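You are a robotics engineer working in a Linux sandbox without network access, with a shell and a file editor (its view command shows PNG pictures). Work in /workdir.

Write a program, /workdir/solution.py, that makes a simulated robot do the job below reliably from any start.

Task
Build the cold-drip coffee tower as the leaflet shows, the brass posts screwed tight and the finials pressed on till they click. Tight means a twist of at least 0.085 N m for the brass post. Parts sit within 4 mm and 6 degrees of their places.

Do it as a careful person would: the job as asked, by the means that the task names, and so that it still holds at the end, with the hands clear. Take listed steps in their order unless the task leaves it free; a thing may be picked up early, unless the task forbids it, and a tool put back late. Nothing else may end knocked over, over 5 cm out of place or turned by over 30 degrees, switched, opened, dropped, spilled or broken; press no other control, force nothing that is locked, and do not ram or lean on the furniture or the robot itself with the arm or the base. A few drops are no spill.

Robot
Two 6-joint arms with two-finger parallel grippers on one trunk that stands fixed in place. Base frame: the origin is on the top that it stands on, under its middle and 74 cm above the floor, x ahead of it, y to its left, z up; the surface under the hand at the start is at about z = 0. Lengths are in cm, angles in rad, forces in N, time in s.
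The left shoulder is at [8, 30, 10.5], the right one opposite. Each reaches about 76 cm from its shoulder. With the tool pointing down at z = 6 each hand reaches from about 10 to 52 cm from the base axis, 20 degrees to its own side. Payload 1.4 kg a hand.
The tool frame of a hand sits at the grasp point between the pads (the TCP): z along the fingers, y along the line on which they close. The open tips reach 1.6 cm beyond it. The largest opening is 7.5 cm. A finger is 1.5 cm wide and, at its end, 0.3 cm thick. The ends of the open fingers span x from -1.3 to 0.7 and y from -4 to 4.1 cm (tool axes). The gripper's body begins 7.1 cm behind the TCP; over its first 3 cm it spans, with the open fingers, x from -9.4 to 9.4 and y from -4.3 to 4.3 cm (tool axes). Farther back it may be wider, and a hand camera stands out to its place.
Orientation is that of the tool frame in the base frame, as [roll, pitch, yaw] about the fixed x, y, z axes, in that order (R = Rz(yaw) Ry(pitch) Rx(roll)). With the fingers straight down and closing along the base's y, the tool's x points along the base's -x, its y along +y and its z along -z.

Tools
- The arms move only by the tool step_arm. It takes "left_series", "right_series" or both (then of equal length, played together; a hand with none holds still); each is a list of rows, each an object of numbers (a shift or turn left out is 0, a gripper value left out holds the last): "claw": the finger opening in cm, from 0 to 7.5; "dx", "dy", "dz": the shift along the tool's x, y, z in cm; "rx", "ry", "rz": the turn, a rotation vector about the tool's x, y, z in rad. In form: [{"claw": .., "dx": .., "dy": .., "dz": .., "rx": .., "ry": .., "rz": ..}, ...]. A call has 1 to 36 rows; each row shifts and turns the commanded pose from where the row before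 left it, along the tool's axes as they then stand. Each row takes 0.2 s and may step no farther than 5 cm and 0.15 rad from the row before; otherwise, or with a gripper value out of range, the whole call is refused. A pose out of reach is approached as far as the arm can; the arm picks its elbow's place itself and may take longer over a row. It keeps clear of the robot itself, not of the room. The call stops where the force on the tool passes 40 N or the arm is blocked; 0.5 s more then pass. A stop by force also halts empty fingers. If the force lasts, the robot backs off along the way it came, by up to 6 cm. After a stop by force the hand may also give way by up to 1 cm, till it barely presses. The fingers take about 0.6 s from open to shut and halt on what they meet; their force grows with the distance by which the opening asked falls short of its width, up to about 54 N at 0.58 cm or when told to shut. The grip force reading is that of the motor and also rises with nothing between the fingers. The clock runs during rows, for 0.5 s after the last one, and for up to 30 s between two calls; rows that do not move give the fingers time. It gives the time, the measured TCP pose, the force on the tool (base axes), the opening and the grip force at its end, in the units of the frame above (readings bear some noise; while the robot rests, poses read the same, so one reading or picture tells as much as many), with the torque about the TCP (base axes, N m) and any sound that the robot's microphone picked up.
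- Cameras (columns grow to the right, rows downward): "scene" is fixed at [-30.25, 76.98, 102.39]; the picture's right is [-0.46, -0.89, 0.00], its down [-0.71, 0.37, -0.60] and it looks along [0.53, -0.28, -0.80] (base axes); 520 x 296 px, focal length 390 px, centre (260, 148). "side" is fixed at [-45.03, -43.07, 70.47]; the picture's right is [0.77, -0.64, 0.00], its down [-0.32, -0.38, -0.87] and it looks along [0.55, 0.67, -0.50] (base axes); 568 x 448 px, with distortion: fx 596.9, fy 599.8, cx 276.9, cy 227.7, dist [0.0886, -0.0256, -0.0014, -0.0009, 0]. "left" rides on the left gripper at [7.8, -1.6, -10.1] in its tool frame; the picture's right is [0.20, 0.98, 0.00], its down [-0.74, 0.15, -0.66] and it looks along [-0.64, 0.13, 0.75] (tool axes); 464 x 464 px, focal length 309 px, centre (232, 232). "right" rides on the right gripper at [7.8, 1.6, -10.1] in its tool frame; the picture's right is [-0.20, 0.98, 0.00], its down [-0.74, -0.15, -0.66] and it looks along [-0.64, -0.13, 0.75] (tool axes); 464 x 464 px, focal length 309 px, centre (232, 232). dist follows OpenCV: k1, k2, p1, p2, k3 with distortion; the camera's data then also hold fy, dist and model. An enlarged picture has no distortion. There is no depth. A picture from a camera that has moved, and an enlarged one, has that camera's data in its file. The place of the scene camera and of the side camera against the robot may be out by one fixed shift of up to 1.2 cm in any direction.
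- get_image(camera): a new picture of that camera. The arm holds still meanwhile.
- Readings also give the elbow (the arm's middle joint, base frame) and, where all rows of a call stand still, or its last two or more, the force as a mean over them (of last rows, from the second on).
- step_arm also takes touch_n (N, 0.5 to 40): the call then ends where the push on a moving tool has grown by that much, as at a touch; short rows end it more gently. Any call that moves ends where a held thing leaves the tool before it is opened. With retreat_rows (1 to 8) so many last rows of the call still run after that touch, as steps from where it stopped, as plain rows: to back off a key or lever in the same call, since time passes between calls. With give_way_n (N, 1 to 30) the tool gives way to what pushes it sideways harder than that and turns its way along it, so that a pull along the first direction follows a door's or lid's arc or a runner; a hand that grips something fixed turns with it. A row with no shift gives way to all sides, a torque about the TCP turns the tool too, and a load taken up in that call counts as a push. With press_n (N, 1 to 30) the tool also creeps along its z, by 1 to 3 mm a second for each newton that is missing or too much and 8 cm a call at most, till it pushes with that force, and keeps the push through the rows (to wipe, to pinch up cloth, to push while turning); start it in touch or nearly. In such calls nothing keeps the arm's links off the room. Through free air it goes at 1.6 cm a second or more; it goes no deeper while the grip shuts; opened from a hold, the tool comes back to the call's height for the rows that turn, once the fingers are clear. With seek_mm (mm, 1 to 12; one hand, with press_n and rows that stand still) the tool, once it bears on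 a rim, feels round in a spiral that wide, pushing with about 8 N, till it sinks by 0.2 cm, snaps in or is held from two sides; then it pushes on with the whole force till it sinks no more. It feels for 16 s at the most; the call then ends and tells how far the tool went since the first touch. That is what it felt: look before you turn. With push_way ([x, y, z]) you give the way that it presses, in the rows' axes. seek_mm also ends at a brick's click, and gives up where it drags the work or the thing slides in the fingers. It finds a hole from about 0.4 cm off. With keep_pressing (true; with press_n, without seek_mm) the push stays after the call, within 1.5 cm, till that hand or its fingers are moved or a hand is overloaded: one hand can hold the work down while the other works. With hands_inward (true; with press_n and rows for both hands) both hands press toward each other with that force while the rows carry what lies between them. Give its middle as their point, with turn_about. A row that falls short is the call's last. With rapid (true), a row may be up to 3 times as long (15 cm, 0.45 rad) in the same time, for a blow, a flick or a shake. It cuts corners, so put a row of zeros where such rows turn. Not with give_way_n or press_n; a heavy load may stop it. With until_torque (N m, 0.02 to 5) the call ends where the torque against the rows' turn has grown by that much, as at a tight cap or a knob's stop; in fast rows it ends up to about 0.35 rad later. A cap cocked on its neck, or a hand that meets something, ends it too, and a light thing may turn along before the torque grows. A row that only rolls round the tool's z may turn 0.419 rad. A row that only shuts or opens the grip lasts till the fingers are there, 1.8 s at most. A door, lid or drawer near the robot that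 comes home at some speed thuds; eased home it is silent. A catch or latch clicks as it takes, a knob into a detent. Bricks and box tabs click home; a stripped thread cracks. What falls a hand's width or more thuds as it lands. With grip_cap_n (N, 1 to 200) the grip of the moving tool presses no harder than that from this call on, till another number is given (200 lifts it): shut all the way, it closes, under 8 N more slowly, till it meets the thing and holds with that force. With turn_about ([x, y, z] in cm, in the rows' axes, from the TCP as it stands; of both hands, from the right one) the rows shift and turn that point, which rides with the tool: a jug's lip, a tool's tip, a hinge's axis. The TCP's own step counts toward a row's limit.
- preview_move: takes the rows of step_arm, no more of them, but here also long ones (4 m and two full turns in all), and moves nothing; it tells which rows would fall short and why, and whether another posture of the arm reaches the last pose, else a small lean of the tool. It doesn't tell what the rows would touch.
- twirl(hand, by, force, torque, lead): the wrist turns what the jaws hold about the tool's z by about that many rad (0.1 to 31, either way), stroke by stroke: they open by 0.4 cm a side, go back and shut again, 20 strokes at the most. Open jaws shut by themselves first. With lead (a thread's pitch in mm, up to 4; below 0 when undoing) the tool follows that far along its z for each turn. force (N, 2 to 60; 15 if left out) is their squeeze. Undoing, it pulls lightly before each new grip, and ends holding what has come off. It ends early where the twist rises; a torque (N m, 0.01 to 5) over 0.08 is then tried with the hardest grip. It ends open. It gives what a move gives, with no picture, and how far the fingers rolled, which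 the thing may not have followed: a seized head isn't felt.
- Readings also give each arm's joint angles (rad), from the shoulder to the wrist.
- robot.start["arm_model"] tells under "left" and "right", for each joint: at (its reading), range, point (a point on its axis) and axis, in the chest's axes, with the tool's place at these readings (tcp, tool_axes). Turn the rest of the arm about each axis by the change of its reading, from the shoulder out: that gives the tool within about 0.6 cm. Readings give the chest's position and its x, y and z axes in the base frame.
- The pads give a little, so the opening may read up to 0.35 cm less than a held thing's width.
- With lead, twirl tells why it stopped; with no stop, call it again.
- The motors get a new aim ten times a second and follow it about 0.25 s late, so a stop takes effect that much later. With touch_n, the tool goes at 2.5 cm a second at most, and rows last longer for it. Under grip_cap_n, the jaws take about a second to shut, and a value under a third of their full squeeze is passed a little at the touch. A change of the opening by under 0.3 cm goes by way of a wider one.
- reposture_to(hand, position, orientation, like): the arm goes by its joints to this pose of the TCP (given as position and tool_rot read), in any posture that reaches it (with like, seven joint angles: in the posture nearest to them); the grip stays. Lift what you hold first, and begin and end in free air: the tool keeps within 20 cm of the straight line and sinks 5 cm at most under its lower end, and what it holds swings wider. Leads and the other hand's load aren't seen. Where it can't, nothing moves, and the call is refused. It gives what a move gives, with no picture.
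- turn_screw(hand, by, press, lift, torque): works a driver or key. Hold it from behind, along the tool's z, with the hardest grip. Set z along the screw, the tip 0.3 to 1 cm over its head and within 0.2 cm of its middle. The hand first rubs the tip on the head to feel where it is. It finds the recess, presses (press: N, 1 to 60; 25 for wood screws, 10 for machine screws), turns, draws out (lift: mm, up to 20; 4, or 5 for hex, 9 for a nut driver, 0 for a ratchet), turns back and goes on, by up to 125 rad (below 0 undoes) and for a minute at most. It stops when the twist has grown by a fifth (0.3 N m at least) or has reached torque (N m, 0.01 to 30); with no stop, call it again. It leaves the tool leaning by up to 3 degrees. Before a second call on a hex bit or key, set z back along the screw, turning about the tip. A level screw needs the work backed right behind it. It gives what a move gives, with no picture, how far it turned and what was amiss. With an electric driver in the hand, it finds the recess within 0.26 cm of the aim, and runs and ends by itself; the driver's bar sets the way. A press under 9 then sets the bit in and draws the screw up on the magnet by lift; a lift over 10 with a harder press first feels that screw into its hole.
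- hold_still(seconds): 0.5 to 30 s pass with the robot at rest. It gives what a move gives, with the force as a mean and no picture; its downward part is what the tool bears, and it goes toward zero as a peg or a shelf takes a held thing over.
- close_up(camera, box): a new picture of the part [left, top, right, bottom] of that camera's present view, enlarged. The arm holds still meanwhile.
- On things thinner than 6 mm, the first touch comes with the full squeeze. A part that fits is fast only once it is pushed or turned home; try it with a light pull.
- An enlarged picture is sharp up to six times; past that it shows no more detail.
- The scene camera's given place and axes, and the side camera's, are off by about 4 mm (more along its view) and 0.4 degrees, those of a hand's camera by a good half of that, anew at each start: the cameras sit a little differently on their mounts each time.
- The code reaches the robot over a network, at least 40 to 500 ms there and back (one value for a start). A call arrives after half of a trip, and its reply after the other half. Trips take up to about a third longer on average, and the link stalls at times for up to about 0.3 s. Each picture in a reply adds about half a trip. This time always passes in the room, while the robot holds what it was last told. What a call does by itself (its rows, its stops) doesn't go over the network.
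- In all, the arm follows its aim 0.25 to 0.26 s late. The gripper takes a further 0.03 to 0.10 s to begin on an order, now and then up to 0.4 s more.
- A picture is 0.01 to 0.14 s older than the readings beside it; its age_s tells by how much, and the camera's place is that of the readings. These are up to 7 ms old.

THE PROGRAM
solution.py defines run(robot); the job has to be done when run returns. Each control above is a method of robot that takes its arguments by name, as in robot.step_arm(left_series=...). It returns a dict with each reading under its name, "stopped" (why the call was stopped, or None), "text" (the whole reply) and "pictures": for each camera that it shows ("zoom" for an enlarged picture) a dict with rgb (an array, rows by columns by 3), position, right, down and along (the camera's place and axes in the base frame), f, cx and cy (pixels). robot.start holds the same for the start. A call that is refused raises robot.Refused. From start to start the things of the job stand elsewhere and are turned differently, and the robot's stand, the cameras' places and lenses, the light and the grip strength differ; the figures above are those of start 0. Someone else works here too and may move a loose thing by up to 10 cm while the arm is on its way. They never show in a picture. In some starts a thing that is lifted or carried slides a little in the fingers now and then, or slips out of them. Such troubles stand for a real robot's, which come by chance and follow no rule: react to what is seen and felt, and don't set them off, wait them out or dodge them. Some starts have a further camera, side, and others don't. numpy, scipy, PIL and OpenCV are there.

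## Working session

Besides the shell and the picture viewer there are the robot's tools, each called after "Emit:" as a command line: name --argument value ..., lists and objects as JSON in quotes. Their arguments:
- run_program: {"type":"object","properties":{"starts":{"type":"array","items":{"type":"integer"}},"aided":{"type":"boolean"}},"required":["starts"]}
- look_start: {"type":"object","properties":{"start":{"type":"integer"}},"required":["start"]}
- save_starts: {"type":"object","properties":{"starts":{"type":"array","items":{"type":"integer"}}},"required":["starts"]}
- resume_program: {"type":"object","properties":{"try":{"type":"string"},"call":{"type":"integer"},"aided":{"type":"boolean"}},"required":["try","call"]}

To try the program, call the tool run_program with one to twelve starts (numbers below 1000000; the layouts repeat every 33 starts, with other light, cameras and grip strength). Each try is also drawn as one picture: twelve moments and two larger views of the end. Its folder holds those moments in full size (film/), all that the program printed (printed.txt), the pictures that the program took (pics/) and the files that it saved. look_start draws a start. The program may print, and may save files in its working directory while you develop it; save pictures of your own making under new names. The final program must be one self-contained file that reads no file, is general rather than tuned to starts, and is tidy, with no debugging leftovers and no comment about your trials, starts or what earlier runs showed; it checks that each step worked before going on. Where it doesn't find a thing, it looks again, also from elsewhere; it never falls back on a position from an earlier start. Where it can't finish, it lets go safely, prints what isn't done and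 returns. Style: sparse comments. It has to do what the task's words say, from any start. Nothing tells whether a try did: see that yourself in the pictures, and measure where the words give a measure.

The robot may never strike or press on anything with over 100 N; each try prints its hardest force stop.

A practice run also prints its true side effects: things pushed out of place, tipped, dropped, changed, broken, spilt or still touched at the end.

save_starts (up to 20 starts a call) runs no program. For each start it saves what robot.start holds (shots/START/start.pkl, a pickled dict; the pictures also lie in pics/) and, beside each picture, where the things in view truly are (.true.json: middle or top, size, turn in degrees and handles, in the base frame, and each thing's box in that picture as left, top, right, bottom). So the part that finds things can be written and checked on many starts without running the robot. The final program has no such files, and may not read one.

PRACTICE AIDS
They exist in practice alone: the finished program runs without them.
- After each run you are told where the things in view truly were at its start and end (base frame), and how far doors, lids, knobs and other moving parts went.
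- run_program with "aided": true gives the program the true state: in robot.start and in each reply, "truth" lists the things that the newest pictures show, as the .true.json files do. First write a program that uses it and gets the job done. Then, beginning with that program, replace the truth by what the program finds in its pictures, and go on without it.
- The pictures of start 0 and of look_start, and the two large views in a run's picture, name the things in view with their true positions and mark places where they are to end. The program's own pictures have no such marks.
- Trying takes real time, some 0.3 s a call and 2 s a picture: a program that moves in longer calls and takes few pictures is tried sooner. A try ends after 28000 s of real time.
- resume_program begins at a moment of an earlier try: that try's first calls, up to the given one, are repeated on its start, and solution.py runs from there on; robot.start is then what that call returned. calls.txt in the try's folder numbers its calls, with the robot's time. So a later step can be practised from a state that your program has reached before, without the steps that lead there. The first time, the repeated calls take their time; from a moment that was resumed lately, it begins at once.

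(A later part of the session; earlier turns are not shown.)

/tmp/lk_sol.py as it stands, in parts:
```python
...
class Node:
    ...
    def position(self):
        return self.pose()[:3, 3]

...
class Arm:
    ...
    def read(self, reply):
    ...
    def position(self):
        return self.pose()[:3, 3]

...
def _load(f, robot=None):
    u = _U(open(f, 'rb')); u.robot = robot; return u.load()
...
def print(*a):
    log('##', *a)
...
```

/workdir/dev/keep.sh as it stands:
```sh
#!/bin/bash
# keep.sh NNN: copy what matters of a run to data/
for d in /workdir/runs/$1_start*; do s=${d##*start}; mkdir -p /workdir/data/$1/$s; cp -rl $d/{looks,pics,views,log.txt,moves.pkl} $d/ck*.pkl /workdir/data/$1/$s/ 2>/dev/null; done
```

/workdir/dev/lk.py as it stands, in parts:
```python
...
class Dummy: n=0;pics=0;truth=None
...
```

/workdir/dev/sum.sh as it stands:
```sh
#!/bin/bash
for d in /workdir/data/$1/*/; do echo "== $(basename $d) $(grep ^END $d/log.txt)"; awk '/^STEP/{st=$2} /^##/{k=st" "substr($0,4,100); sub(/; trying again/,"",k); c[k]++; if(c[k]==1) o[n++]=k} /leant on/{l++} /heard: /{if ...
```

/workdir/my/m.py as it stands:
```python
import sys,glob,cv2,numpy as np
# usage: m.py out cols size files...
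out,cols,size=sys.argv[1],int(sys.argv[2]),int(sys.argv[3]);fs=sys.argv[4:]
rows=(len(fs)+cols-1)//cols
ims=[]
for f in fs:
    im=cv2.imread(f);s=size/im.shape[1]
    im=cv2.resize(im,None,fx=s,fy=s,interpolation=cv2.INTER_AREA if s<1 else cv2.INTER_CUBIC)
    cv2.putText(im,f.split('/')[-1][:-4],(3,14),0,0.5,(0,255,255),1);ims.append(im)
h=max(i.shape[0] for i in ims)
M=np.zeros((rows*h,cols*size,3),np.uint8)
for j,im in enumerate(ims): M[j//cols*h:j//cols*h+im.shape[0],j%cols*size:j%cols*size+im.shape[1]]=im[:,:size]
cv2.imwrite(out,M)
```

Emit:
run_program --starts '[313,314,315,316,317,319,320,321,322,325,327,328]' --aided true

```text
start 313: the program ran to its end; ended at 2353 s after 1276 calls; force stops 0; side effects: none; picture: runs/037_start313/film.png
truly, at the start (base frame, cm): tall glass beaker middle [35.2, -13.0, 3.7], turned -7.0 degrees; beaker collar middle [15.1, -8.9, 0.9], turned 150.0 degrees; narrow coffee glass middle [58.1, -19.3, 3.3], turned -88.0 degrees; stemmed steel filter middle [14.6, -33.2, 1.9], turned 39.0 degrees; steel drip spreader middle [53.6, -30.1, 0.9], turned 49.0 degrees; wide water glass middle [5.0, -15.5, 3.6], turned -41.0 degrees; wooden water lid middle [25.8, -7.5, 0.9], turned -130.0 degrees; round deck middle [43.7, 26.0, 1.9], turned -90.0 degrees; round deck middle [43.7, 43.0, 1.9], turned -90.0 degrees; black post middle [24.8, 20.6, 6.3], turned -94.0 degrees; black post middle [25.2, 26.0, 6.3], turned -94.0 degrees; black post middle [25.6, 31.5, 6.3], turned -94.0 degrees; brass post middle [30.4, 20.2, 6.7], turned -94.0 degrees; brass finial middle [43.1, -5.6, 1.1], turned -58.0 degrees; brass post middle [30.8, 25.6, 6.7], turned -94.0 degrees; brass finial middle [15.5, 19.0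, 1.1], turned 105.0 degrees
truly, at the end (base frame, cm): tall glass beaker middle [36.5, 7.1, 4.9], turned 105.0 degrees; beaker collar middle [36.5, 7.1, 8.8], turned -179.0 degrees; narrow coffee glass middle [36.6, 6.9, 14.3], turned -110.0 degrees; stemmed steel filter middle [36.7, 6.8, 14.9], turned 34.0 degrees; steel drip spreader middle [36.9, 6.6, 18.5], turned -27.0 degrees; wide water glass middle [36.7, 7.1, 24.4], turned 16.0 degrees; wooden water lid middle [25.8, -7.5, 0.9], turned -130.0 degrees; brass drip valve middle [36.5, 6.4, 26.4], turned -114.0 degrees; round deck middle [36.5, 7.0, 12.1], turned -89.0 degrees; round deck middle [36.7, 7.1, 21.9], turned -89.0 degrees; black post middle [33.8, 11.8, 18.1], turned -54.0 degrees; black post middle [33.9, 2.3, 18.1], turned -90.0 degrees; black post middle [42.1, 7.1, 18.1], turned -98.0 degrees; brass post middle [33.8, 11.8, 8.3], turned -116.0 degrees; brass finial middle [42.1, 7.1, 23.6], turned -69.0 degrees; brass post middle [33.8, 2.3, 8.3], turned -126.0 degrees
File "solution.py", line 2558, in f
    if s.n > CFG['calls'] or s.pics > CFG['pics'] or time.process_time() - _T0[0] > CFG['cpu']: raise KeyError('dev cap')
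                                                                                                ^^^^^^^^^^^^^^^^^^^^^^^^^
KeyError: 'dev cap'

steps 17 calls 1272 pics 421 cpu 491

start 314: the program ran to its end; ended at 1350 s after 776 calls; force stops 0; side effects: none; picture: runs/037_start314/film.png
truly, at the start (base frame, cm): tall glass beaker middle [52.0, 16.5, 3.7], turned 117.0 degrees; beaker collar middle [13.1, 16.0, 0.9], turned 65.0 degrees; narrow coffee glass middle [41.1, 9.7, 3.3], turned 24.0 degrees; stemmed steel filter middle [11.4, 5.6, 1.9], turned 98.0 degrees; steel drip spreader middle [40.2, -9.5, 0.9], turned 161.0 degrees; wide water glass middle [16.7, -12.0, 3.6], turned 48.0 degrees; wooden water lid middle [25.9, -0.8, 0.9], turned -29.0 degrees; brass drip valve middle [22.2, 58.5, 5.8], turned -105.0 degrees; round deck middle [42.3, 46.4, 1.9], turned -91.0 degrees; round deck middle [42.5, 63.4, 1.9], turned -91.0 degrees; black post middle [14.9, 42.3, 6.3], turned -105.0 degrees; black post middle [16.3, 47.6, 6.3], turned -105.0 degrees; black post middle [17.8, 52.9, 6.3], turned -105.0 degrees; brass post middle [20.3, 40.8, 6.7], turned -105.0 degrees; brass finial middle [48.2, 36.2, 1.1], turned 37.0 degrees; brass post middle [21.7, 46.1, 6.7], turned -105.0 degrees
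truly, at the end (base frame, cm): tall glass beaker middle [36.4, 27.1, 4.9], turned 136.0 degrees; narrow coffee glass middle [36.5, 26.9, 14.3], turned 31.0 degrees; stemmed steel filter middle [36.6, 26.9, 14.9], turned 169.0 degrees; steel drip spreader middle [36.5, 26.8, 17.8], turned -157.0 degrees; wide water glass middle [16.7, -12.0, 3.6], turned 48.0 degrees; wooden water lid middle [25.9, -0.8, 0.9], turned -29.0 degrees; brass drip valve middle [22.2, 58.5, 5.8], turned -105.0 degrees; round deck middle [36.4, 27.0, 12.1], turned -90.0 degrees; round deck middle [46.4, 40.2, 2.3], turned -96.0 degrees; black post middle [42.0, 27.0, 18.1], turned 174.0 degrees; black post middle [33.7, 22.2, 18.1], turned 168.0 degrees; black post middle [33.7, 31.8, 18.1], turned -174.0 degrees; brass post middle [33.7, 22.2, 8.3], turned -180.0 degrees; brass finial middle [26.0, 9.5, 1.1], turned -139.0 degrees; brass finial middle [22.9, 28.0, 1.1], turned 115.0 degrees; peg board middle [20.1, 50.7, 1.4], turned -105.0 degrees
Stopped: the deck is not found
steps 12 calls 772 pics 281 cpu 226

start 315: the program ran to its end; ended at 1398 s after 809 calls; force stops 0; side effects: none; picture: runs/037_start315/film.png
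truly, at the start (base frame, cm): tall glass beaker middle [52.5, 18.1, 3.7], turned 174.0 degrees; beaker collar middle [15.1, -19.8, 0.9], turned 101.0 degrees; narrow coffee glass middle [48.7, -18.2, 3.3], turned 38.0 degrees; stemmed steel filter middle [56.6, 6.9, 1.9], turned 8.0 degrees; steel drip spreader middle [27.5, -23.8, 0.9], turned -111.0 degrees; wide water glass middle [15.2, -1.1, 3.6], turned 173.0 degrees; wooden water lid middle [17.4, 8.5, 0.9], turned 1.0 degrees; brass drip valve middle [28.7, 49.4, 5.8], turned -116.0 degrees; round deck middle [43.7, 36.0, 1.9], turned -90.0 degrees; round deck middle [43.7, 53.0, 1.9], turned -90.0 degrees; black post middle [18.4, 34.9, 6.3], turned -116.0 degrees; black post middle [20.8, 39.9, 6.3], turned -116.0 degrees; black post middle [23.3, 44.8, 6.3], turned -116.0 degrees; brass post middle [23.4, 32.4, 6.7], turned -116.0 degrees; brass finial middle [11.5, 19.9, 1.1], turned -41.0 degrees; brass post middle [25.8, 37.4, 6.7], turned -116.0 degrees
truly, at the end (base frame, cm): wide water glass middle [36.5, 16.9, 24.4], turned -121.0 degrees; wooden water lid middle [36.4, 16.9, 28.2], turned 54.0 degrees; brass drip valve middle [36.5, 16.9, 25.8], turned 165.0 degrees; round deck middle [36.4, 16.9, 12.1], turned -90.0 degrees; round deck middle [36.6, 16.9, 21.9], turned 149.0 degrees; black post middle [33.7, 12.1, 18.1], turned 167.0 degrees; black post middle [42.0, 16.9, 18.1], turned 174.0 degrees; black post middle [33.7, 21.8, 18.1], turned -174.0 degrees; brass finial middle [33.7, 21.8, 23.6], turned -48.0 degrees; brass post middle [33.7, 12.2, 8.3], turned -148.0 degrees; brass finial middle [42.0, 16.9, 23.6], turned 31.0 degrees; brass finial middle [33.7, 12.1, 23.6], turned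 108.0 degrees
steps 19 calls 805 pics 201 cpu 155

start 316: the program ran to its end; ended at 1740 s after 910 calls; force stops 0; side effects: none; picture: runs/037_start316/film.png
truly, at the start (base frame, cm): tall glass beaker middle [54.7, -14.5, 3.7], turned -147.0 degrees; beaker collar middle [27.6, -28.2, 0.9], turned -91.0 degrees; narrow coffee glass middle [28.4, -35.2, 3.3], turned -86.0 degrees; stemmed steel filter middle [61.5, -41.9, 1.9], turned -57.0 degrees; steel drip spreader middle [14.5, -45.0, 0.9], turned -89.0 degrees; wide water glass middle [36.4, -31.9, 3.6], turned 168.0 degrees; wooden water lid middle [28.6, -55.3, 0.9], turned 70.0 degrees; brass drip valve middle [24.3, 20.5, 5.8], turned -92.0 degrees; round deck middle [42.5, 10.5, 1.9], turned -81.0 degrees; round deck middle [39.9, 27.3, 1.9], turned -81.0 degrees; black post middle [20.8, 3.2, 6.3], turned -92.0 degrees; black post middle [21.0, 8.7, 6.3], turned -92.0 degrees; black post middle [21.3, 14.2, 6.3], turned -92.0 degrees; brass post middle [26.4, 2.9, 6.7], turned -92.0 degrees; brass post middle [26.6, 8.4, 6.7], turned -92.0 degrees; brass finial middle [22.4, -11.5, 1.1], turned 100.0 degrees
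truly, at the end (base frame, cm): tall glass beaker middle [36.6, -13.0, 4.9], turned 173.0 degrees; beaker collar middle [36.5, -13.1, 8.8], turned 0.0 degrees; narrow coffee glass middle [36.5, -13.0, 14.3], turned -44.0 degrees; stemmed steel filter middle [36.5, -12.9, 14.9], turned -14.0 degrees; steel drip spreader middle [36.5, -13.0, 17.8], turned 32.0 degrees; wide water glass middle [44.4, -26.0, 3.6], turned 168.0 degrees; wooden water lid middle [28.6, -55.3, 0.9], turned 70.0 degrees; brass drip valve middle [24.3, 20.5, 5.8], turned -92.0 degrees; round deck middle [36.6, -12.9, 12.1], turned -90.0 degrees; round deck middle [18.3, -13.6, 1.9], turned -69.0 degrees; black post middle [42.0, -13.0, 18.1], turned -138.0 degrees; black post middle [33.8, -8.3, 18.1], turned -151.0 degrees; black post middle [33.8, -17.8, 18.1], turned -145.0 degrees; brass post middle [42.0, -13.0, 8.3], turned -32.0 degrees; brass finial middle [22.0, -22.9, 1.1], turned 23.0 degrees; brass post middle [33.8, -17.8, 8.3], turned -138.0 degrees
Stopped: the deck is not found
steps 12 calls 906 pics 327 cpu 333

start 317: the program ran to its end; ended at 1792 s after 905 calls; force stops 0; side effects: none; picture: runs/037_start317/film.png
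truly, at the start (base frame, cm): tall glass beaker middle [63.7, -5.5, 3.7], turned -56.0 degrees; beaker collar middle [12.7, 9.8, 0.9], turned 175.0 degrees; narrow coffee glass middle [24.4, -9.6, 3.3], turned 71.0 degrees; stemmed steel filter middle [31.4, 0.9, 1.9], turned -112.0 degrees; steel drip spreader middle [5.7, -14.4, 0.9], turned -9.0 degrees; wide water glass middle [46.8, -4.8, 3.6], turned 7.0 degrees; wooden water lid middle [10.1, -4.6, 0.9], turned -170.0 degrees; brass drip valve middle [28.7, 54.0, 5.8], turned -87.0 degrees; round deck middle [43.7, 36.0, 1.9], turned -90.0 degrees; round deck middle [43.7, 53.0, 1.9], turned -90.0 degrees; black post middle [26.7, 36.4, 6.3], turned -87.0 degrees; black post middle [26.4, 41.9, 6.3], turned -87.0 degrees; black post middle [26.2, 47.4, 6.3], turned -87.0 degrees; brass post middle [32.2, 36.7, 6.7], turned -87.0 degrees; brass finial middle [12.9, 18.4, 1.1], turned 140.0 degrees; brass post middle [32.0, 42.2, 6.7], turned -87.0 degrees
truly, at the end (base frame, cm): tall glass beaker middle [36.5, 16.9, 4.9], turned 104.0 degrees; narrow coffee glass middle [36.4, 17.0, 14.3], turned 112.0 degrees; stemmed steel filter middle [36.4, 17.0, 14.9], turned -76.0 degrees; steel drip spreader middle [36.4, 17.1, 17.8], turned 84.0 degrees; wide water glass middle [46.8, -4.8, 3.6], turned 7.0 degrees; wooden water lid middle [10.1, -4.6, 0.9], turned -170.0 degrees; brass drip valve middle [28.7, 54.0, 5.8], turned -87.0 degrees; round deck middle [36.4, 17.0, 12.1], turned -90.0 degrees; round deck middle [49.7, 15.9, 1.9], turned -169.0 degrees; black post middle [41.9, 17.0, 18.1], turned -119.0 degrees; black post middle [33.7, 12.2, 18.1], turned -138.0 degrees; black post middle [33.7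, 21.8, 18.1], turned -144.0 degrees; brass post middle [41.9, 17.0, 8.3], turned -121.0 degrees; brass finial middle [12.9, 18.4, 1.1], turned 140.0 degrees; brass post middle [33.7, 12.2, 8.3], turned -144.0 degrees; brass finial middle [18.9, 34.8, 1.1], turned -74.0 degrees
Stopped: the deck is not found
steps 12 calls 901 pics 321 cpu 255

start 319: the program ran to its end; ended at 1348 s after 724 calls; force stops 0; side effects: none; picture: runs/037_start319/film.png
truly, at the start (base frame, cm): tall glass beaker middle [18.7, -21.2, 3.7], turned 111.0 degrees; beaker collar middle [17.1, 21.2, 0.9], turned 142.0 degrees; narrow coffee glass middle [59.6, -3.5, 3.3], turned 146.0 degrees; stemmed steel filter middle [26.8, 1.2, 1.9], turned -58.0 degrees; steel drip spreader middle [32.2, -27.3, 0.9], turned 14.0 degrees; wide water glass middle [44.9, -4.9, 3.6], turned 141.0 degrees; wooden water lid middle [33.9, -13.9, 0.9], turned 56.0 degrees; brass drip valve middle [24.2, 49.5, 5.8], turned -99.0 degrees; round deck middle [42.5, 41.4, 1.9], turned -81.0 degrees; round deck middle [39.9, 58.1, 1.9], turned -81.0 degrees; black post middle [18.5, 32.7, 6.3], turned -99.0 degrees; black post middle [19.4, 38.1, 6.3], turned -99.0 degrees; black post middle [20.3, 43.5, 6.3], turned -99.0 degrees; brass post middle [24.1, 31.8, 6.7], turned -99.0 degrees; brass finial middle [50.2, 28.8, 1.1], turned 68.0 degrees; brass post middle [25.0, 37.2, 6.7], turned -99.0 degrees
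truly, at the end (base frame, cm): tall glass beaker middle [36.5, 17.0, 4.9], turned 158.0 degrees; wide water glass middle [36.6, 17.0, 24.4], turned 170.0 degrees; wooden water lid middle [36.6, 17.0, 28.2], turned 92.0 degrees; brass drip valve middle [36.6, 17.0, 25.8], turned -168.0 degrees; round deck middle [36.4, 17.1, 12.1], turned -90.0 degrees; round deck middle [36.6, 17.0, 21.9], turned -90.0 degrees; black post middle [33.8, 12.3, 18.1], turned 180.0 degrees; black post middle [42.0, 17.0, 18.1], turned -174.0 degrees; brass post middle [42.0, 17.0, 8.3], turned -125.0 degrees; brass finial middle [33.8, 12.3, 23.6], turned 51.0 degrees; brass post middle [33.8, 12.3, 8.3], turned -136.0 degrees; brass finial middle [42.0, 17.0, 23.6], turned 177.0 degrees
steps 19 calls 720 pics 175 cpu 168

start 320: the program ran to its end; ended at 1541 s after 649 calls; force stops 0; side effects: none; picture: runs/037_start320/film.png
truly, at the start (base frame, cm): tall glass beaker middle [52.2, 13.6, 3.7], turned -20.0 degrees; beaker collar middle [36.9, -9.0, 0.9], turned -173.0 degrees; narrow coffee glass middle [50.5, 0.3, 3.3], turned -90.0 degrees; stemmed steel filter middle [21.0, 16.6, 1.9], turned 133.0 degrees; steel drip spreader middle [12.4, -9.5, 0.9], turned -10.0 degrees; wide water glass middle [28.3, -0.9, 3.6], turned 88.0 degrees; wooden water lid middle [27.9, -17.7, 0.9], turned -5.0 degrees; brass drip valve middle [26.6, 49.2, 5.8], turned -108.0 degrees; round deck middle [42.8, 35.0, 1.9], turned -87.0 degrees; round deck middle [42.0, 52.0, 1.9], turned -87.0 degrees; black post middle [18.5, 33.5, 6.3], turned -108.0 degrees; black post middle [20.2, 38.7, 6.3], turned -108.0 degrees; black post middle [21.9, 44.0, 6.3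], turned -108.0 degrees; brass post middle [23.8, 31.8, 6.7], turned -108.0 degrees; brass finial middle [21.0, 24.6, 1.1], turned -92.0 degrees; brass post middle [25.5, 37.0, 6.7], turned -108.0 degrees
truly, at the end (base frame, cm): tall glass beaker middle [36.5, 16.9, 4.9], turned -15.0 degrees; beaker collar middle [36.6, 16.9, 8.8], turned 174.0 degrees; narrow coffee glass middle [70.3, -60.7, 2.4], turned -62.0 degrees; stemmed steel filter middle [21.0, 16.6, 1.9], turned 133.0 degrees; steel drip spreader middle [12.4, -9.5, 0.9], turned -10.0 degrees; wide water glass middle [28.3, -0.9, 3.6], turned 88.0 degrees; wooden water lid middle [27.9, -17.7, 0.9], turned -5.0 degrees; brass drip valve middle [26.6, 49.2, 5.8], turned -108.0 degrees; round deck middle [36.4, 17.0, 12.1], turned -90.0 degrees; round deck middle [42.0, 52.0, 1.9], turned -87.0 degrees; black post middle [18.5, 33.5, 6.3], turned -108.0 degrees; black post middle [20.2, 38.7, 6.3], turned -108.0 degrees; black post middle [21.9, 44.0, 6.3], turned -108.0 degrees; brass post middle [42.0, 17.0, 8.3], turned -131.0 degrees; brass finial middle [21.0, 24.6, 1.1], turned -92.0 degrees; brass post middle [33.7, 21.8, 8.3], turned 176.0 degrees
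Stopped: the narrow is not found
steps 6 calls 645 pics 237 cpu 452

start 321: the program ran to its end; ended at 1647 s after 681 calls; force stops 0; side effects: none; picture: runs/037_start321/film.png
truly, at the start (base frame, cm): tall glass beaker middle [38.8, -0.2, 3.7], turned -173.0 degrees; beaker collar middle [37.7, -27.4, 0.9], turned 122.0 degrees; narrow coffee glass middle [56.2, 7.6, 3.3], turned 31.0 degrees; stemmed steel filter middle [31.6, -12.5, 1.9], turned 39.0 degrees; steel drip spreader middle [17.7, 15.0, 0.9], turned 122.0 degrees; wide water glass middle [17.0, -2.7, 3.6], turned 30.0 degrees; wooden water lid middle [18.3, -12.4, 0.9], turned -107.0 degrees; brass drip valve middle [28.3, 51.7, 5.8], turned -109.0 degrees; round deck middle [43.5, 38.4, 1.9], turned -93.0 degrees; round deck middle [44.5, 55.4, 1.9], turned -93.0 degrees; black post middle [19.9, 36.0, 6.3], turned -109.0 degrees; black post middle [21.7, 41.2, 6.3], turned -109.0 degrees; black post middle [23.5, 46.4, 6.3], turned -109.0 degrees; brass post middle [25.2, 34.2, 6.7], turned -109.0 degrees; brass finial middle [47.5, -4.0, 1.1], turned -95.0 degrees; brass post middle [27.0, 39.4, 6.7], turned -109.0 degrees
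truly, at the end (base frame, cm): tall glass beaker middle [36.5, 17.0, 4.9], turned -133.0 degrees; beaker collar middle [36.5, 17.0, 8.8], turned 176.0 degrees; narrow coffee glass middle [46.4, 10.1, 3.1], turned 35.0 degrees; stemmed steel filter middle [31.6, -12.5, 1.9], turned 39.0 degrees; steel drip spreader middle [17.7, 15.0, 0.9], turned 122.0 degrees; wide water glass middle [17.0, -2.7, 3.6], turned 30.0 degrees; wooden water lid middle [18.3, -12.4, 0.9], turned -107.0 degrees; brass drip valve middle [28.3, 51.7, 5.8], turned -109.0 degrees; round deck middle [36.4, 17.0, 12.1], turned -90.0 degrees; round deck middle [44.5, 55.4, 1.9], turned -93.0 degrees; black post middle [19.9, 36.0, 6.3], turned -109.0 degrees; black post middle [21.7, 41.2, 6.3], turned -109.0 degrees; black post middle [23.5, 46.4, 6.3], turned -109.0 degrees; brass post middle [41.9, 17.0, 8.3], turned -132.0 degrees; brass post middle [33.7, 21.7, 8.3], turned -144.0 degrees; brass finial middle [23.8, 28.2, 1.1], turned 70.0 degrees
Stopped: the narrow is not found
steps 6 calls 677 pics 229 cpu 365

start 322: the program ran to its end; ended at 1347 s after 788 calls; force stops 0; side effects: none; picture: runs/037_start322/film.png
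truly, at the start (base frame, cm): tall glass beaker middle [45.2, 1.9, 3.7], turned 179.0 degrees; beaker collar middle [21.6, 21.4, 0.9], turned 172.0 degrees; narrow coffee glass middle [40.0, 13.2, 3.3], turned -94.0 degrees; stemmed steel filter middle [22.5, 0.4, 1.9], turned -11.0 degrees; steel drip spreader middle [24.3, 11.0, 0.9], turned -176.0 degrees; wide water glass middle [50.4, 19.6, 3.6], turned 86.0 degrees; wooden water lid middle [5.6, 9.2, 0.9], turned 15.0 degrees; brass drip valve middle [19.2, 59.0, 5.8], turned -58.0 degrees; round deck middle [43.7, 46.0, 1.9], turned -90.0 degrees; round deck middle [43.7, 63.0, 1.9], turned -90.0 degrees; black post middle [26.2, 42.7, 6.3], turned -58.0 degrees; black post middle [23.2, 47.3, 6.3], turned -58.0 degrees; black post middle [20.3, 52.0, 6.3], turned -58.0 degrees; brass post middle [30.9, 45.7, 6.7], turned -58.0 degrees; brass finial middle [15.2, 36.5, 1.1], turned 84.0 degrees; brass post middle [28.0, 50.3, 6.7], turned -58.0 degrees
truly, at the end (base frame, cm): tall glass beaker middle [36.4, 26.9, 4.9], turned 11.0 degrees; narrow coffee glass middle [36.7, 26.9, 14.3], turned -13.0 degrees; stemmed steel filter middle [36.8, 26.9, 14.9], turned 12.0 degrees; wide water glass middle [36.4, 26.9, 24.4], turned 32.0 degrees; wooden water lid middle [36.4, 26.8, 28.2], turned 141.0 degrees; brass drip valve middle [36.3, 26.9, 25.8], turned -126.0 degrees; round deck middle [36.5, 26.9, 12.1], turned -90.0 degrees; round deck middle [36.5, 26.9, 21.9], turned -90.0 degrees; black post middle [42.0, 27.0, 18.1], turned -91.0 degrees; black post middle [33.7, 22.2, 18.1], turned -128.0 degrees; black post middle [33.7, 31.7, 18.1], turned -103.0 degrees; brass post middle [41.9, 27.0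, 8.3], turned -90.0 degrees; brass finial middle [33.7, 31.7, 23.6], turned 42.0 degrees; brass post middle [33.7, 22.2, 8.3], turned -114.0 degrees; brass finial middle [33.7, 22.2, 23.6], turned 14.0 degrees; brass post middle [33.7, 31.8, 8.3], turned -117.0 degrees
steps 19 calls 784 pics 187 cpu 159

start 325: the program ran to its end; ended at 1362 s after 744 calls; force stops 0; side effects: none; picture: runs/037_start325/film.png
truly, at the start (base frame, cm): tall glass beaker middle [33.6, -13.1, 3.7], turned 174.0 degrees; beaker collar middle [18.6, 11.6, 0.9], turned -75.0 degrees; narrow coffee glass middle [61.3, 4.6, 3.3], turned -173.0 degrees; stemmed steel filter middle [34.0, -3.3, 1.9], turned 30.0 degrees; steel drip spreader middle [14.6, 3.0, 0.9], turned 7.0 degrees; wide water glass middle [41.8, -7.7, 3.6], turned -179.0 degrees; wooden water lid middle [58.5, 29.0, 0.9], turned -162.0 degrees; brass drip valve middle [25.1, 61.8, 5.8], turned -83.0 degrees; round deck middle [43.2, 48.9, 1.9], turned -85.0 degrees; round deck middle [41.8, 65.8, 1.9], turned -85.0 degrees; black post middle [24.4, 44.1, 6.3], turned -83.0 degrees; black post middle [23.7, 49.6, 6.3], turned -83.0 degrees; black post middle [23.1, 55.0, 6.3], turned -83.0 degrees; brass post middle [29.9, 44.7, 6.7], turned -83.0 degrees; brass finial middle [22.8, 36.5, 1.1], turned -128.0 degrees; brass post middle [29.3, 50.2, 6.7], turned -83.0 degrees
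truly, at the end (base frame, cm): tall glass beaker middle [36.6, 27.0, 4.9], turned -115.0 degrees; narrow coffee glass middle [36.4, 27.0, 14.3], turned -50.0 degrees; stemmed steel filter middle [36.3, 27.0, 14.9], turned 78.0 degrees; wide water glass middle [36.4, 27.1, 24.4], turned 27.0 degrees; wooden water lid middle [36.4, 27.0, 28.2], turned -125.0 degrees; brass drip valve middle [36.5, 27.1, 25.8], turned -167.0 degrees; round deck middle [36.4, 27.0, 12.1], turned -90.0 degrees; round deck middle [36.5, 27.0, 21.9], turned -89.0 degrees; black post middle [42.0, 27.0, 18.1], turned -121.0 degrees; black post middle [33.7, 22.2, 18.1], turned -156.0 degrees; black post middle [33.7, 31.8, 18.1], turned -132.0 degrees; brass post middle [42.0, 27.0, 8.3], turned -112.0 degrees; brass finial middle [42.0, 27.0, 23.6], turned 174.0 degrees; brass post middle [33.7, 22.3, 8.3], turned -132.0 degrees; brass finial middle [33.7, 22.2, 23.6], turned 144.0 degrees; brass post middle [33.7, 31.8, 8.3], turned -126.0 degrees
steps 19 calls 740 pics 174 cpu 140

start 327: the program ran to its end; ended at 2367 s after 1057 calls; force stops 0; side effects: none; picture: runs/037_start327/film.png
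truly, at the start (base frame, cm): tall glass beaker middle [48.0, -24.2, 3.7], turned 90.0 degrees; beaker collar middle [58.2, 2.8, 0.9], turned 43.0 degrees; narrow coffee glass middle [62.4, 14.0, 3.3], turned 42.0 degrees; stemmed steel filter middle [13.6, -13.7, 1.9], turned 9.0 degrees; steel drip spreader middle [23.7, 2.8, 0.9], turned 150.0 degrees; wide water glass middle [11.8, 5.4, 3.6], turned -115.0 degrees; wooden water lid middle [25.6, -15.2, 0.9], turned -157.0 degrees; brass drip valve middle [24.6, 50.0, 5.8], turned -89.0 degrees; round deck middle [43.8, 37.2, 1.9], turned -94.0 degrees; round deck middle [44.9, 54.1, 1.9], turned -94.0 degrees; black post middle [22.2, 32.5, 6.3], turned -89.0 degrees; black post middle [22.1, 38.0, 6.3], turned -89.0 degrees; black post middle [21.9, 43.5, 6.3], turned -89.0 degrees; brass post middle [27.8, 32.6, 6.7], turned -89.0 degrees; brass finial middle [22.4, 8.9, 1.1], turned 59.0 degrees; brass post middle [27.7, 38.1, 6.7], turned -89.0 degrees
truly, at the end (base frame, cm): tall glass beaker middle [36.4, 17.0, 4.9], turned -138.0 degrees; beaker collar middle [36.5, 17.0, 8.8], turned 25.0 degrees; narrow coffee glass middle [36.5, 17.0, 14.3], turned 13.0 degrees; stemmed steel filter middle [36.4, 17.1, 14.9], turned 52.0 degrees; steel drip spreader middle [36.5, 16.9, 17.8], turned -168.0 degrees; wide water glass middle [36.4, 16.9, 24.4], turned -56.0 degrees; wooden water lid middle [25.6, -15.2, 0.9], turned -157.0 degrees; brass drip valve middle [35.7, 16.8, 26.4], turned -176.0 degrees; round deck middle [36.4, 17.0, 12.1], turned -90.0 degrees; round deck middle [36.5, 16.9, 21.9], turned -90.0 degrees; black post middle [33.8, 12.2, 18.1], turned -162.0 degrees; black post middle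 [33.8, 21.7, 18.1], turned -157.0 degrees; brass finial middle [42.1, 16.9, 23.6], turned 95.0 degrees; brass post middle [33.7, 12.2, 8.3], turned -144.0 degrees; brass finial middle [33.8, 21.7, 23.6], turned 53.0 degrees; brass post middle [33.8, 21.8, 8.3], turned -138.0 degrees
Stopped: the valve is not found
steps 17 calls 1053 pics 341 cpu 717

start 328: the program ran to its end; ended at 1256 s after 716 calls; force stops 0; side effects: none; picture: runs/037_start328/film.png
truly, at the start (base frame, cm): tall glass beaker middle [38.4, -13.3, 3.7], turned 93.0 degrees; beaker collar middle [23.4, -1.3, 0.9], turned -16.0 degrees; narrow coffee glass middle [54.6, -10.5, 3.3], turned 130.0 degrees; stemmed steel filter middle [54.9, 2.3, 1.9], turned -37.0 degrees; steel drip spreader middle [28.5, -19.7, 0.9], turned 45.0 degrees; wide water glass middle [32.9, -3.6, 3.6], turned -118.0 degrees; wooden water lid middle [10.1, -4.1, 0.9], turned -54.0 degrees; brass drip valve middle [28.8, 49.0, 5.8], turned -89.0 degrees; round deck middle [43.7, 36.0, 1.9], turned -90.0 degrees; round deck middle [43.7, 53.0, 1.9], turned -90.0 degrees; black post middle [26.3, 31.4, 6.3], turned -89.0 degrees; black post middle [26.2, 36.9, 6.3], turned -89.0 degrees; black post middle [26.1, 42.4, 6.3], turned -89.0 degrees; brass post middle [31.9, 31.6, 6.7], turned -89.0 degrees; brass post middle [31.8, 37.1, 6.7], turned -89.0 degrees; brass finial middle [43.8, 0.4, 1.1], turned 109.0 degrees
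truly, at the end (base frame, cm): tall glass beaker middle [36.5, 16.9, 4.9], turned -129.0 degrees; narrow coffee glass middle [36.5, 17.0, 14.3], turned 81.0 degrees; wide water glass middle [36.5, 16.8, 24.4], turned -64.0 degrees; wooden water lid middle [36.5, 16.9, 28.2], turned 66.0 degrees; brass drip valve middle [36.6, 16.8, 25.8], turned -150.0 degrees; round deck middle [36.5, 16.9, 12.1], turned -90.0 degrees; round deck middle [36.6, 16.9, 21.9], turned -90.0 degrees; black post middle [33.8, 12.2, 18.1], turned -138.0 degrees; brass finial middle [33.8, 12.2, 23.6], turned 146.0 degrees; brass post middle [33.7, 12.2, 8.3], turned -138.0 degrees; brass finial middle [33.7, 21.7, 23.6], turned 91.0 degrees; brass finial middle [42.0, 17.0, 23.6], turned 177.0 degrees
steps 19 calls 712 pics 180 cpu 163
```

```bash
cd /workdir && bash dev/keep.sh 037 && bash dev/sum.sh 037; for s in 313 314 315 316 317 319 320 321 322 325 327 328; do echo $s $(grep INJECT data/037/$s/log.txt | cut -c8- | tr '\n' '|'); done
```

```text
== 313 END 17 calls 1272 t 2348.0 cpu 491
   1x 6 the narrow slipped out of the fingers
   1x 6 the narrow is not where it was
   4x 7 no way to carry the filter
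   8x 7 the filter is not where it was
   2x 8 the spreader slipped out of the fingers
   2x 8 the spreader does not sit in its place
   1x 8 the spreader is not seen in the fingers
   leant 0  [6 thud] [8 thud ] [8 thud ] [15 thud]
== 314 END 12 calls 772 t 1350.0 cpu 226
   1x 6 the narrow slipped out of the fingers
   1x 12 the deck slipped out of the fingers
   2x 12 the deck is not found
   leant 0  [6 thud] [12 thud]
== 315 END 19 calls 805 t 1397.9 cpu 155
   1x 3 the beaker slipped out of the fingers
   2x 8 the spreader slipped out of the fingers
   2x 8 the fingers missed the spreader
   2x 8 the spreader is not where it was
   2x 8 the spreader has to be taken anew
   1x 17 the valve slipped out of the fingers
   leant 0  [3 thud] [8 thud] [8 thud ]
== 316 END 12 calls 906 t 1739.5 cpu 333
   1x 0 the brass slipped out of the fingers
   1x 0 no way to carry the brass
   1x 3 the beaker slipped out of the fingers
   1x 5 a pose is out of the right arm's reach
   1x 10 the black slipped out of the fingers
   1x 12 the deck slipped out of the fingers
   2x 12 the deck is not found
   leant 0  [0 thud ] [3 thud] [10 thud ]
== 317 END 12 calls 901 t 1790.7 cpu 255
   1x 3 the beaker slipped out of the fingers
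   6x 3 the beaker is not where it was
   2x 3 the beaker has to be taken in another way
   1x 12 the deck slipped out of the fingers
   2x 12 the deck is not found
   leant 0  [3 thud] [12 thud]
== 319 END 19 calls 720 t 1347.4 cpu 168
   1x 3 the beaker slipped out of the fingers
   1x 4 the collar has to be taken in another way
   1x 6 the narrow slipped out of the fingers
   1x 8 the spreader slipped out of the fingers
   1x 13 the finial slipped out of the fingers
   leant 0  [3 thud] [8 thud] [13 thud]
== 320 END 6 calls 645 t 1537.7 cpu 452
   1x 1 the brass slipped out of the fingers
   1x 6 the narrow slipped out of the fingers
   2x 6 the narrow is not found
== 321 END 6 calls 677 t 1644.5 cpu 365
   1x 1 the brass slipped out of the fingers
   1x 3 the beaker slipped out of the fingers
   1x 6 the narrow slipped out of the fingers
   9x 6 the fingers missed the narrow
   1x 6 the narrow is not where it was
   leant 0  [3 thud] [6 thud]
== 322 END 19 calls 784 t 1346.3 cpu 159
   1x 3 the beaker slipped out of the fingers
   1x 6 the narrow slipped out of the fingers
   1x 6 no way to carry the narrow
   1x 12 the deck slipped out of the fingers
   1x 13 the finial slipped out of the fingers
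   leant 0  [3 thud]
== 325 END 19 calls 740 t 1361.3 cpu 140
   1x 3 the beaker slipped out of the fingers
   1x 6 the narrow slipped out of the fingers
   3x 6 no way to carry the narrow
   1x 16 the wide slipped out of the fingers
   1x 17 the valve slipped out of the fingers
   leant 0  [16 thud]
== 327 END 17 calls 1053 t 2366.1 cpu 717
   1x 6 the narrow slipped out of the fingers
   1x 6 the narrow is not where it was
   1x 14 the finial slipped out of the fingers
   1x 14 the finial has to be taken in another way
   1x 17 the valve slipped out of the fingers
   1x 17 the valve is not where it was
   2x 17 the valve is not found
   leant 0  [6 thud] [14 thud]
== 328 END 19 calls 712 t 1254.9 cpu 163
   1x 6 the narrow slipped out of the fingers
   1x 6 a pose is out of the right arm's reach
   1x 12 the deck slipped out of the fingers
   1x 16 the wide slipped out of the fingers
   1x 18 the left arm was stopped: out of reach
   leant 0  [6 thud]
313 narrow [48.68 -2.63 15.02] u 0.45|finial [15.69 19.24 9.18] u 0.00|valve [36.26 9.11 30.16] u 0.79|
314 narrow [41.18 9.57 9.35] u 0.00|deck [47.11 40.47 25.49] u 0.55|
315 beaker [52.87 18.03 9.3 ] u 0.00|spreader [38.02 -8.29 17.27] u 0.41|valve [28.82 49.17 9.32] u 0.00|
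316 beaker [30.1 -2.27 13.01] u 0.54|deck [ 31.07 -13.72 31.7 ] u 0.60|
317 beaker [63.65 -5.48 9.1 ] u 0.00|deck [38.6 18.48 33.11] u 0.69|
319 beaker [ 18.88 -21.44 9.26] u 0.00|spreader [ 41.69 -11.12 19.55] u 0.43|finial [23.76 13.6 9.33] u 0.00|
320 narrow [42.51 11.75 16.28] u 0.69|
321 beaker [37.02 15.83 15.42] u 0.87|narrow [43.6 13.93 16.29] u 0.67|
322 beaker [16.32 -3.47 11.29] u 0.82|narrow [40. 12.98 9.11] u 0.00|finial [35.01 23.37 30.75] u 0.78|
325 beaker [ 33.4 -13.07 9.25] u 0.00|wide [35.49 16.85 28.46] u 0.59|valve [25.42 62.05 9.08] u 0.00|
327 narrow [51.42 14.26 14.47] u 0.44|finial [30.48 8.26 27.5 ] u 0.76|valve [35.94 17.85 30.04] u 0.87|
328 narrow [44.99 8.29 17.72] u 0.63|deck [43.63 52.77 9.15] u 0.00|wide [32.85 -3.75 8.93] u 0.00|
```

```bash
cd /workdir && for s in 313 315 316 319 320 321 322 325; do echo "=== $s"; awk '/INJECT/{inj=NR} /^## .*slipped/{ if(NR-inj>4||!inj) print NR}' data/037/$s/log.txt | while read n; do sed -n "$((n-5)),$((n))p" data/037/$s/log.txt | grep -v "look\|est-true" | cut -c1-230; echo; done; done
```

```text
=== 313
   526 t1124 step r n1 claw 0.0 {'grip_cap_n': 200} [53.15, -30.01, 3.14] F [-1.6, 0.6, 3.4] Tz -0.02 w 4.52 52.2  
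   527 t1126 step r n7   [53.41, -30.06, 12.08] F [0.5, -0.3, -3.1] Tz -0.01 w 4.52 52.2  
 > set_down St(r spreader h42 lean35 cost2.1 at [36.57  7.01 16.94])
   528 t1129 step r n16   [39.35, -9.41, 27.14] F [0.6, 1.2, 1.7] Tz -0.01 w 0.01 27.1 stopped in row 12 (right hand): the held thing left the tool; the commanded pose is now the measured one heard: thud | stopped in row 12 (right
 > lose Part(spreader [39.49 -9.78 23.95] tilt 6.1)
## the spreader slipped out of the fingers; trying again

   614 t1251 step l n6   [17.57, 4.19, 4.28] F [0.1, -0.1, 0.1] Tz -0.03 w 0.0 37.7 stopped in row 6 (left hand): the held thing left the tool; the commanded pose is now the measured one heard: thud | stopped in row 6 (left hand):
 > lose Part(spreader [16.47  2.15  2.57] tilt 0.2)
   615 t1253 step l n6   [17.76, 4.18, 10.75] F [-1.1, -0.2, -3.7] Tz 0.02 w 0.0 38.1  
## the spreader slipped out of the fingers; trying again

=== 315
   478 t927 step l n1 claw 0.0 {'grip_cap_n': 200} [11.23, 51.93, 2.81] F [0.2, 0.2, 2.1] Tz -0.03 w 4.52 60.1  
   479 t929 step l n7   [11.34, 52.17, 12.77] F [0.5, -0.7, -2.9] Tz -0.03 w 4.52 59.6  
 > set_down St(l spreader h-30 lean21 cost1.8 at [36.49 16.82 16.95])
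   480 t933 step l n19   [36.6, 31.66, 22.27] F [-1.1, 1.1, -0.2] Tz -0.02 w 0.01 44.6 stopped in row 15 (left hand): the held thing left the tool; the commanded pose is now the measured one heard: thud | stopped in row 15 (left h
 > lose Part(spreader [36.73 31.57 19.03] tilt 5.1)
## the spreader slipped out of the fingers; trying again

=== 316
   29 t42 step r n1 claw 0.0 {'grip_cap_n': 200} [25.34, 4.04, 9.58] F [-2.0, -3.9, 0.5] Tz -0.01 w 1.59 59.6  
   30 t44 step r n7   [25.53, 3.93, 18.1] F [-2.4, -4.1, -3.5] Tz 0.01 w 1.59 60.0  
 > set_down St(r brass h29 lean22 cost0.6 at [ 41.95 -13.09   2.72])
   31 t46 step r n8   [41.5, -12.21, 18.2] F [1.0, 1.3, 2.2] Tz -0.05 w 0.0 34.7 stopped in row 8 (right hand): the held thing left the tool; the commanded pose is now the measured one heard: thud | stopped in row 8 (right hand): 
 > lose Part(brass [ 41.87 -12.64   9.55] tilt 0.1)
## the brass slipped out of the fingers; trying again

   463 t903 step r n1 claw 0.0 {'grip_cap_n': 200} [19.82, 9.6, 10.29] F [-0.8, -1.9, 2.4] Tz -0.06 w 1.55 59.7  
   464 t905 step r n7   [20.03, 9.52, 18.72] F [-1.1, -4.6, -3.3] Tz -0.05 w 1.55 59.8  
 > set_down St(r black h30 lean28 cost0.5 at [33.62 -8.31 12.6 ])
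   465 t908 step r n8   [33.1, -7.36, 27.98] F [1.5, 1.6, 2.9] Tz -0.01 w 0.0 38.8 stopped in row 8 (right hand): the held thing left the tool; the commanded pose is now the measured one heard: thud | stopped in row 8 (right hand)
 > lose Part(black [33.62 -8.01 18.67] tilt 0.2)
## the black slipped out of the fingers; trying again

=== 319
   316 t703 step l n5   [58.85, -3.61, 6.25] F [4.0, -2.1, 0.7] Tz -0.06 w 7.15 0.0  
   317 t705 step l n1 claw 0.0 {'grip_cap_n': 25} [59.03, -3.71, 6.44] F [1.6, -1.9, -0.4] Tz -0.02 w 4.69 25.8  
   318 t708 step l n7   [58.93, -3.24, 15.43] F [4.1, -2.7, 1.0] Tz -0.02 w 2.26 0.0 stopped in row 7 (left hand): the held thing left the tool; the commanded pose is now the measured one stopped in row 7 (left hand): the held thi
 > lose Part(narrow [59.74 -3.63  8.99] tilt 3.6)
## the narrow slipped out of the fingers; trying again

=== 320
   110 t252 step l n8   [25.0, 36.83, 9.01] F [2.1, 0.5, 2.0] Tz 0.06 w 4.1 0.1  
   111 t253 step l n1 claw 0.0 {'grip_cap_n': 200} [25.03, 36.82, 9.04] F [1.2, 0.7, -0.5] Tz 0.03 w 1.64 55.1  
   112 t255 step l n7   [25.28, 36.74, 17.18] F [0.6, 1.2, 1.6] Tz -0.02 w 0.02 31.7 stopped in row 7 (left hand): the held thing left the tool; the commanded pose is now the measured one stopped in row 7 (left hand): the held thi
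 > lose Part(brass [26.25 36.77  8.91] tilt 0.2)
## the brass slipped out of the fingers; trying again

=== 321
   84 t210 step l n8   [26.54, 39.87, 9.28] F [0.6, -1.1, 1.2] Tz 0.09 w 4.11 0.0  
   85 t211 step l n1 claw 0.0 {'grip_cap_n': 200} [26.56, 39.87, 9.26] F [-2.3, -2.0, 0.6] Tz 0.04 w 1.59 57.3  
   86 t214 step l n7   [26.68, 39.94, 17.62] F [0.4, -0.7, 1.6] Tz 0.02 w 0.02 34.0 stopped in row 7 (left hand): the held thing left the tool; the commanded pose is now the measured one stopped in row 7 (left hand): the held thin
 > lose Part(brass [26.79 39.42  9.1 ] tilt 0.1)
## the brass slipped out of the fingers; trying again

=== 322
   540 t980 step l n5   [44.01, 58.04, 3.01] F [-0.4, -1.2, 1.3] Tz 0.0 w 7.47 0.1  
   541 t982 step l n1 claw 0.0 {'grip_cap_n': 200} [44.07, 58.0, 3.02] F [1.9, 1.7, 5.3] Tz 0.05 w 4.88 58.5  
   542 t983 step l n6   [44.16, 57.82, 7.46] F [-1.6, -0.3, 1.6] Tz -0.01 w 0.01 43.0 stopped in row 5 (left hand): the held thing left the tool; the commanded pose is now the measured one stopped in row 5 (left hand): the held th
 > lose Part(deck [43.57 63.04  5.78] tilt 0.1)
## the deck slipped out of the fingers; trying again

=== 325
   308 t678 step l n5   [60.79, 4.8, 4.59] F [1.0, -0.3, -2.3] Tz -0.05 w 7.14 0.1  
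   309 t679 step l n2   [61.16, 5.05, 5.11] F [8.3, -4.0, 1.3] Tz 0.01 w 7.14 0.0  
   310 t681 step l n1 claw 0.0 {'grip_cap_n': 25} [61.35, 4.93, 5.52] F [-6.5, 1.8, -1.1] Tz -0.02 w 4.75 21.3  
   311 t684 step l n7   [61.0, 5.27, 13.78] F [-4.6, 1.7, -2.0] Tz 0.0 w 2.09 0.1 stopped in row 7 (left hand): the held thing left the tool; the commanded pose is now the measured one stopped in row 7 (left hand): the held thing 
 > lose Part(narrow [61.39  4.67  8.42] tilt 5.6)
## the narrow slipped out of the fingers; trying again
```

```bash
cd /workdir && for s in 314 316 317; do echo == $s; n=$(grep -n "INJECT deck" data/037/$s/log.txt | cut -d: -f1); tail -n +$n data/037/$s/log.txt | grep look | head -8 | cut -c1-200; done; python - <<'EOF'
import pickle,glob
exec(open('/workdir/dev/lk.py').read())
for s in (314,316,317):
    f=sorted(glob.glob(f'/workdir/data/037/{s}/looks/*.pkl'))
    seen=set()
    for g in f[-40:]:
        b,name,data,k,truth=_load(g,Dummy())
        for t in truth or []:
            if t['name']=='round deck' and t['centre'][2]<5: seen.add((tuple(t['centre']),t['tilt']))
    print(s,seen,b.base.position())
EOF
```

```text
== 314
   466 look left f309 cpu0.3 deckB:0.73/4 blackB:0.79/55 finiaL:0.13/45 MISSING deck
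   468 look left f309 cpu0.6 baseB:0.90/58 deckB:0.94/15 collaB:0.95/9 beakeB:0.90/36 narroB:0.88/11 brassB:0.88/27 brassB:0.89/30 brassB:0.89/60 blackB:0.97/28 finiaL:0.28/100 MISSING deck
   470 look left f309 cpu0.8 baseB:0.89/58 deckB:0.97/47 collaB:0.93/12 beakeB:0.87/20 narroB:0.84/15 brassB:0.89/47 brassB:0.82/59 blackB:0.98/23 blackB:0.98/34 finiaM:0.18/100 MISSING deck finial
   472 look left f309 cpu2.2 baseB:0.90/77 deckB:0.94/57 beakeB:0.98/15 narroB:0.91/26 brassB:0.86/40 brassB:0.72/52 blackB:0.86/21 blackB:0.96/70 blackB:0.93/100 MISSING deck finial
   473 look side f1510 cpu1.6 baseB:0.91/78 deckB:0.90/62 lidL:0.75/16 beakeB:0.96/7 narroB:0.85/39 spreaB:0.79/80 finiaL:0.90/100 finiaL:0.87/100 brassB:0.88/49 blackB:0.90/100 blackB:0.86/100 blackB
   475 look left f309 cpu1.1 baseB:0.81/12 finiaL:0.40/100 MISSING deck
   477 look left f309 cpu1.0 baseB:0.86/44 deckB:0.92/11 beakeB:0.92/4 brassB:0.70/17 brassB:0.64/22 finiaM:0.29/100 MISSING deck finial
   479 look left f309 cpu2.1 baseB:0.85/43 deckB:0.96/24 beakeB:0.96/21 narroB:0.90/23 spreaB:0.71/16 brassB:0.84/32 brassB:0.80/12 brassB:0.82/58 blackB:0.97/13 blackB:0.97/34 MISSING deck
== 316
   536 look right f309 cpu1.0 baseB:0.92/79 deckB:0.95/50 collaB:0.89/30 beakeB:0.94/36 narroB:0.82/48 wideL:0.76/62 spreaB:0.72/54 finiaL:0.94/100 brassB:0.89/45 brassB:0.88/62 brassB:0.80/44 blackB:
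   538 look right f309 cpu0.8 baseB:0.91/73 deckB:0.95/41 collaB:0.91/28 beakeB:0.96/35 narroB:0.82/19 finiaL:0.73/100 finiaL:0.87/100 brassB:0.87/24 brassB:0.87/62 brassB:0.72/43 blackB:0.84/20 black
   540 look left f309 cpu0.8 baseB:0.91/55 deckB:0.95/27 collaB:0.92/16 beakeB:0.90/23 narroB:0.81/8 brassB:0.93/46 brassB:0.87/50 blackB:0.96/10 wideL:0.09/76 finiaM:0.12/100 MISSING deck finial
   542 look right f309 cpu1.6 baseB:0.99/9 deckB:0.90/57 collaB:0.97/8 beakeB:0.97/13 narroB:0.73/30 spreaB:0.71/46 brassB:0.90/40 brassB:0.95/14 brassB:0.75/13 blackB:0.95/100 blackB:0.92/68 blackB:0
   544 look left f309 cpu1.6 baseB:0.91/78 deckB:0.95/46 beakeB:0.93/23 brassB:0.92/25 brassB:0.92/51 brassB:0.87/46 blackB:0.93/28 blackB:0.82/27 wideL:0.05/55 finiaL:0.11/100 MISSING deck
   546 look left f309 cpu1.4 baseB:0.91/24 finiaM:0.07/100 MISSING deck finial
   547 look side f969 cpu2.1 baseB:0.92/38 deckB:0.85/24 lidL:0.89/100 beakeB:0.97/8 brassB:0.91/56 valveL:0.84/100 wideL:0.06/100 MISSING deck finial
   549 look right f309 cpu0.4 baseB:0.98/3 deckB:0.86/12 wideL:0.86/100 finiaL:0.92/100 blackB:0.73/29 MISSING deck finial
== 317
   671 look left f309 cpu0.6 baseB:0.80/29 deckB:0.91/54 beakeB:0.96/11 narroB:0.81/43 wideL:0.69/35 spreaB:0.57/43 brassB:0.64/31 brassB:0.70/50 blackB:0.83/29 blackB:0.94/76 blackB:0.82/89 MISSING d
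   673 look left f309 cpu0.6 baseB:0.86/75 deckB:0.87/51 collaB:0.95/23 beakeB:0.86/38 narroB:0.70/52 wideL:0.73/63 spreaB:0.56/75 finiaL:0.88/100 brassB:0.70/60 brassB:0.64/46 blackB:0.93/59 blackB:0
   675 look left f309 cpu0.5 baseB:0.87/79 deckB:0.88/48 beakeB:0.93/24 narroB:0.69/12 wideL:0.76/100 finiaL:0.86/100 brassB:0.63/56 brassB:0.60/55 blackB:0.86/84 blackB:0.94/19 MISSING deck
   677 look left f309 cpu0.5 baseB:0.83/60 deckB:0.86/51 beakeB:0.96/17 narroB:0.67/25 wideL:0.78/52 spreaB:0.63/33 brassB:0.81/49 brassB:0.49/53 blackB:0.92/83 blackB:0.97/37 MISSING deck
   679 look side f1084 cpu0.5 baseB:0.77/75 deckB:0.88/66 lidL:0.75/28 narroB:0.86/46 wideL:0.70/100 spreaB:0.79/79 finiaL:0.86/100 finiaL:0.81/100 brassB:0.65/29 brassB:0.86/41 blackB:0.84/100 blackB
   681 look left f309 cpu0.5 baseB:0.77/26 deckB:0.90/18 beakeB:0.99/8 finiaL:0.82/100 brassB:0.56/49 blackB:0.96/19 MISSING deck
   683 look left f309 cpu0.5 baseB:0.84/31 deckB:0.87/53 beakeB:0.97/15 narroB:0.63/41 wideL:0.78/100 brassB:0.78/47 brassB:0.54/52 blackB:0.87/100 blackB:0.92/74 spreaB:0.37/25 MISSING deck
   685 look left f309 cpu0.4 finiaL:0.80/100 valveL:0.74/100 MISSING deck
314 {((46.4, 40.2, 2.3), 10)} [36.24 26.94  0.01]
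316 {((18.3, -13.6, 1.9), 168)} [ 36.42 -13.07   0.01]
317 {((49.7, 15.9, 1.9), 12)} [36.45 16.93  0.  ]
```

```bash
cd /workdir && python my/m.py /tmp/m.png 3 520 data/037/314/views/{0468,0470,0472}.jpg data/037/316/views/{0538,0542,0544}.jpg data/037/317/views/{0673,0675,0677}.jpg
```

```text
(no output)
```

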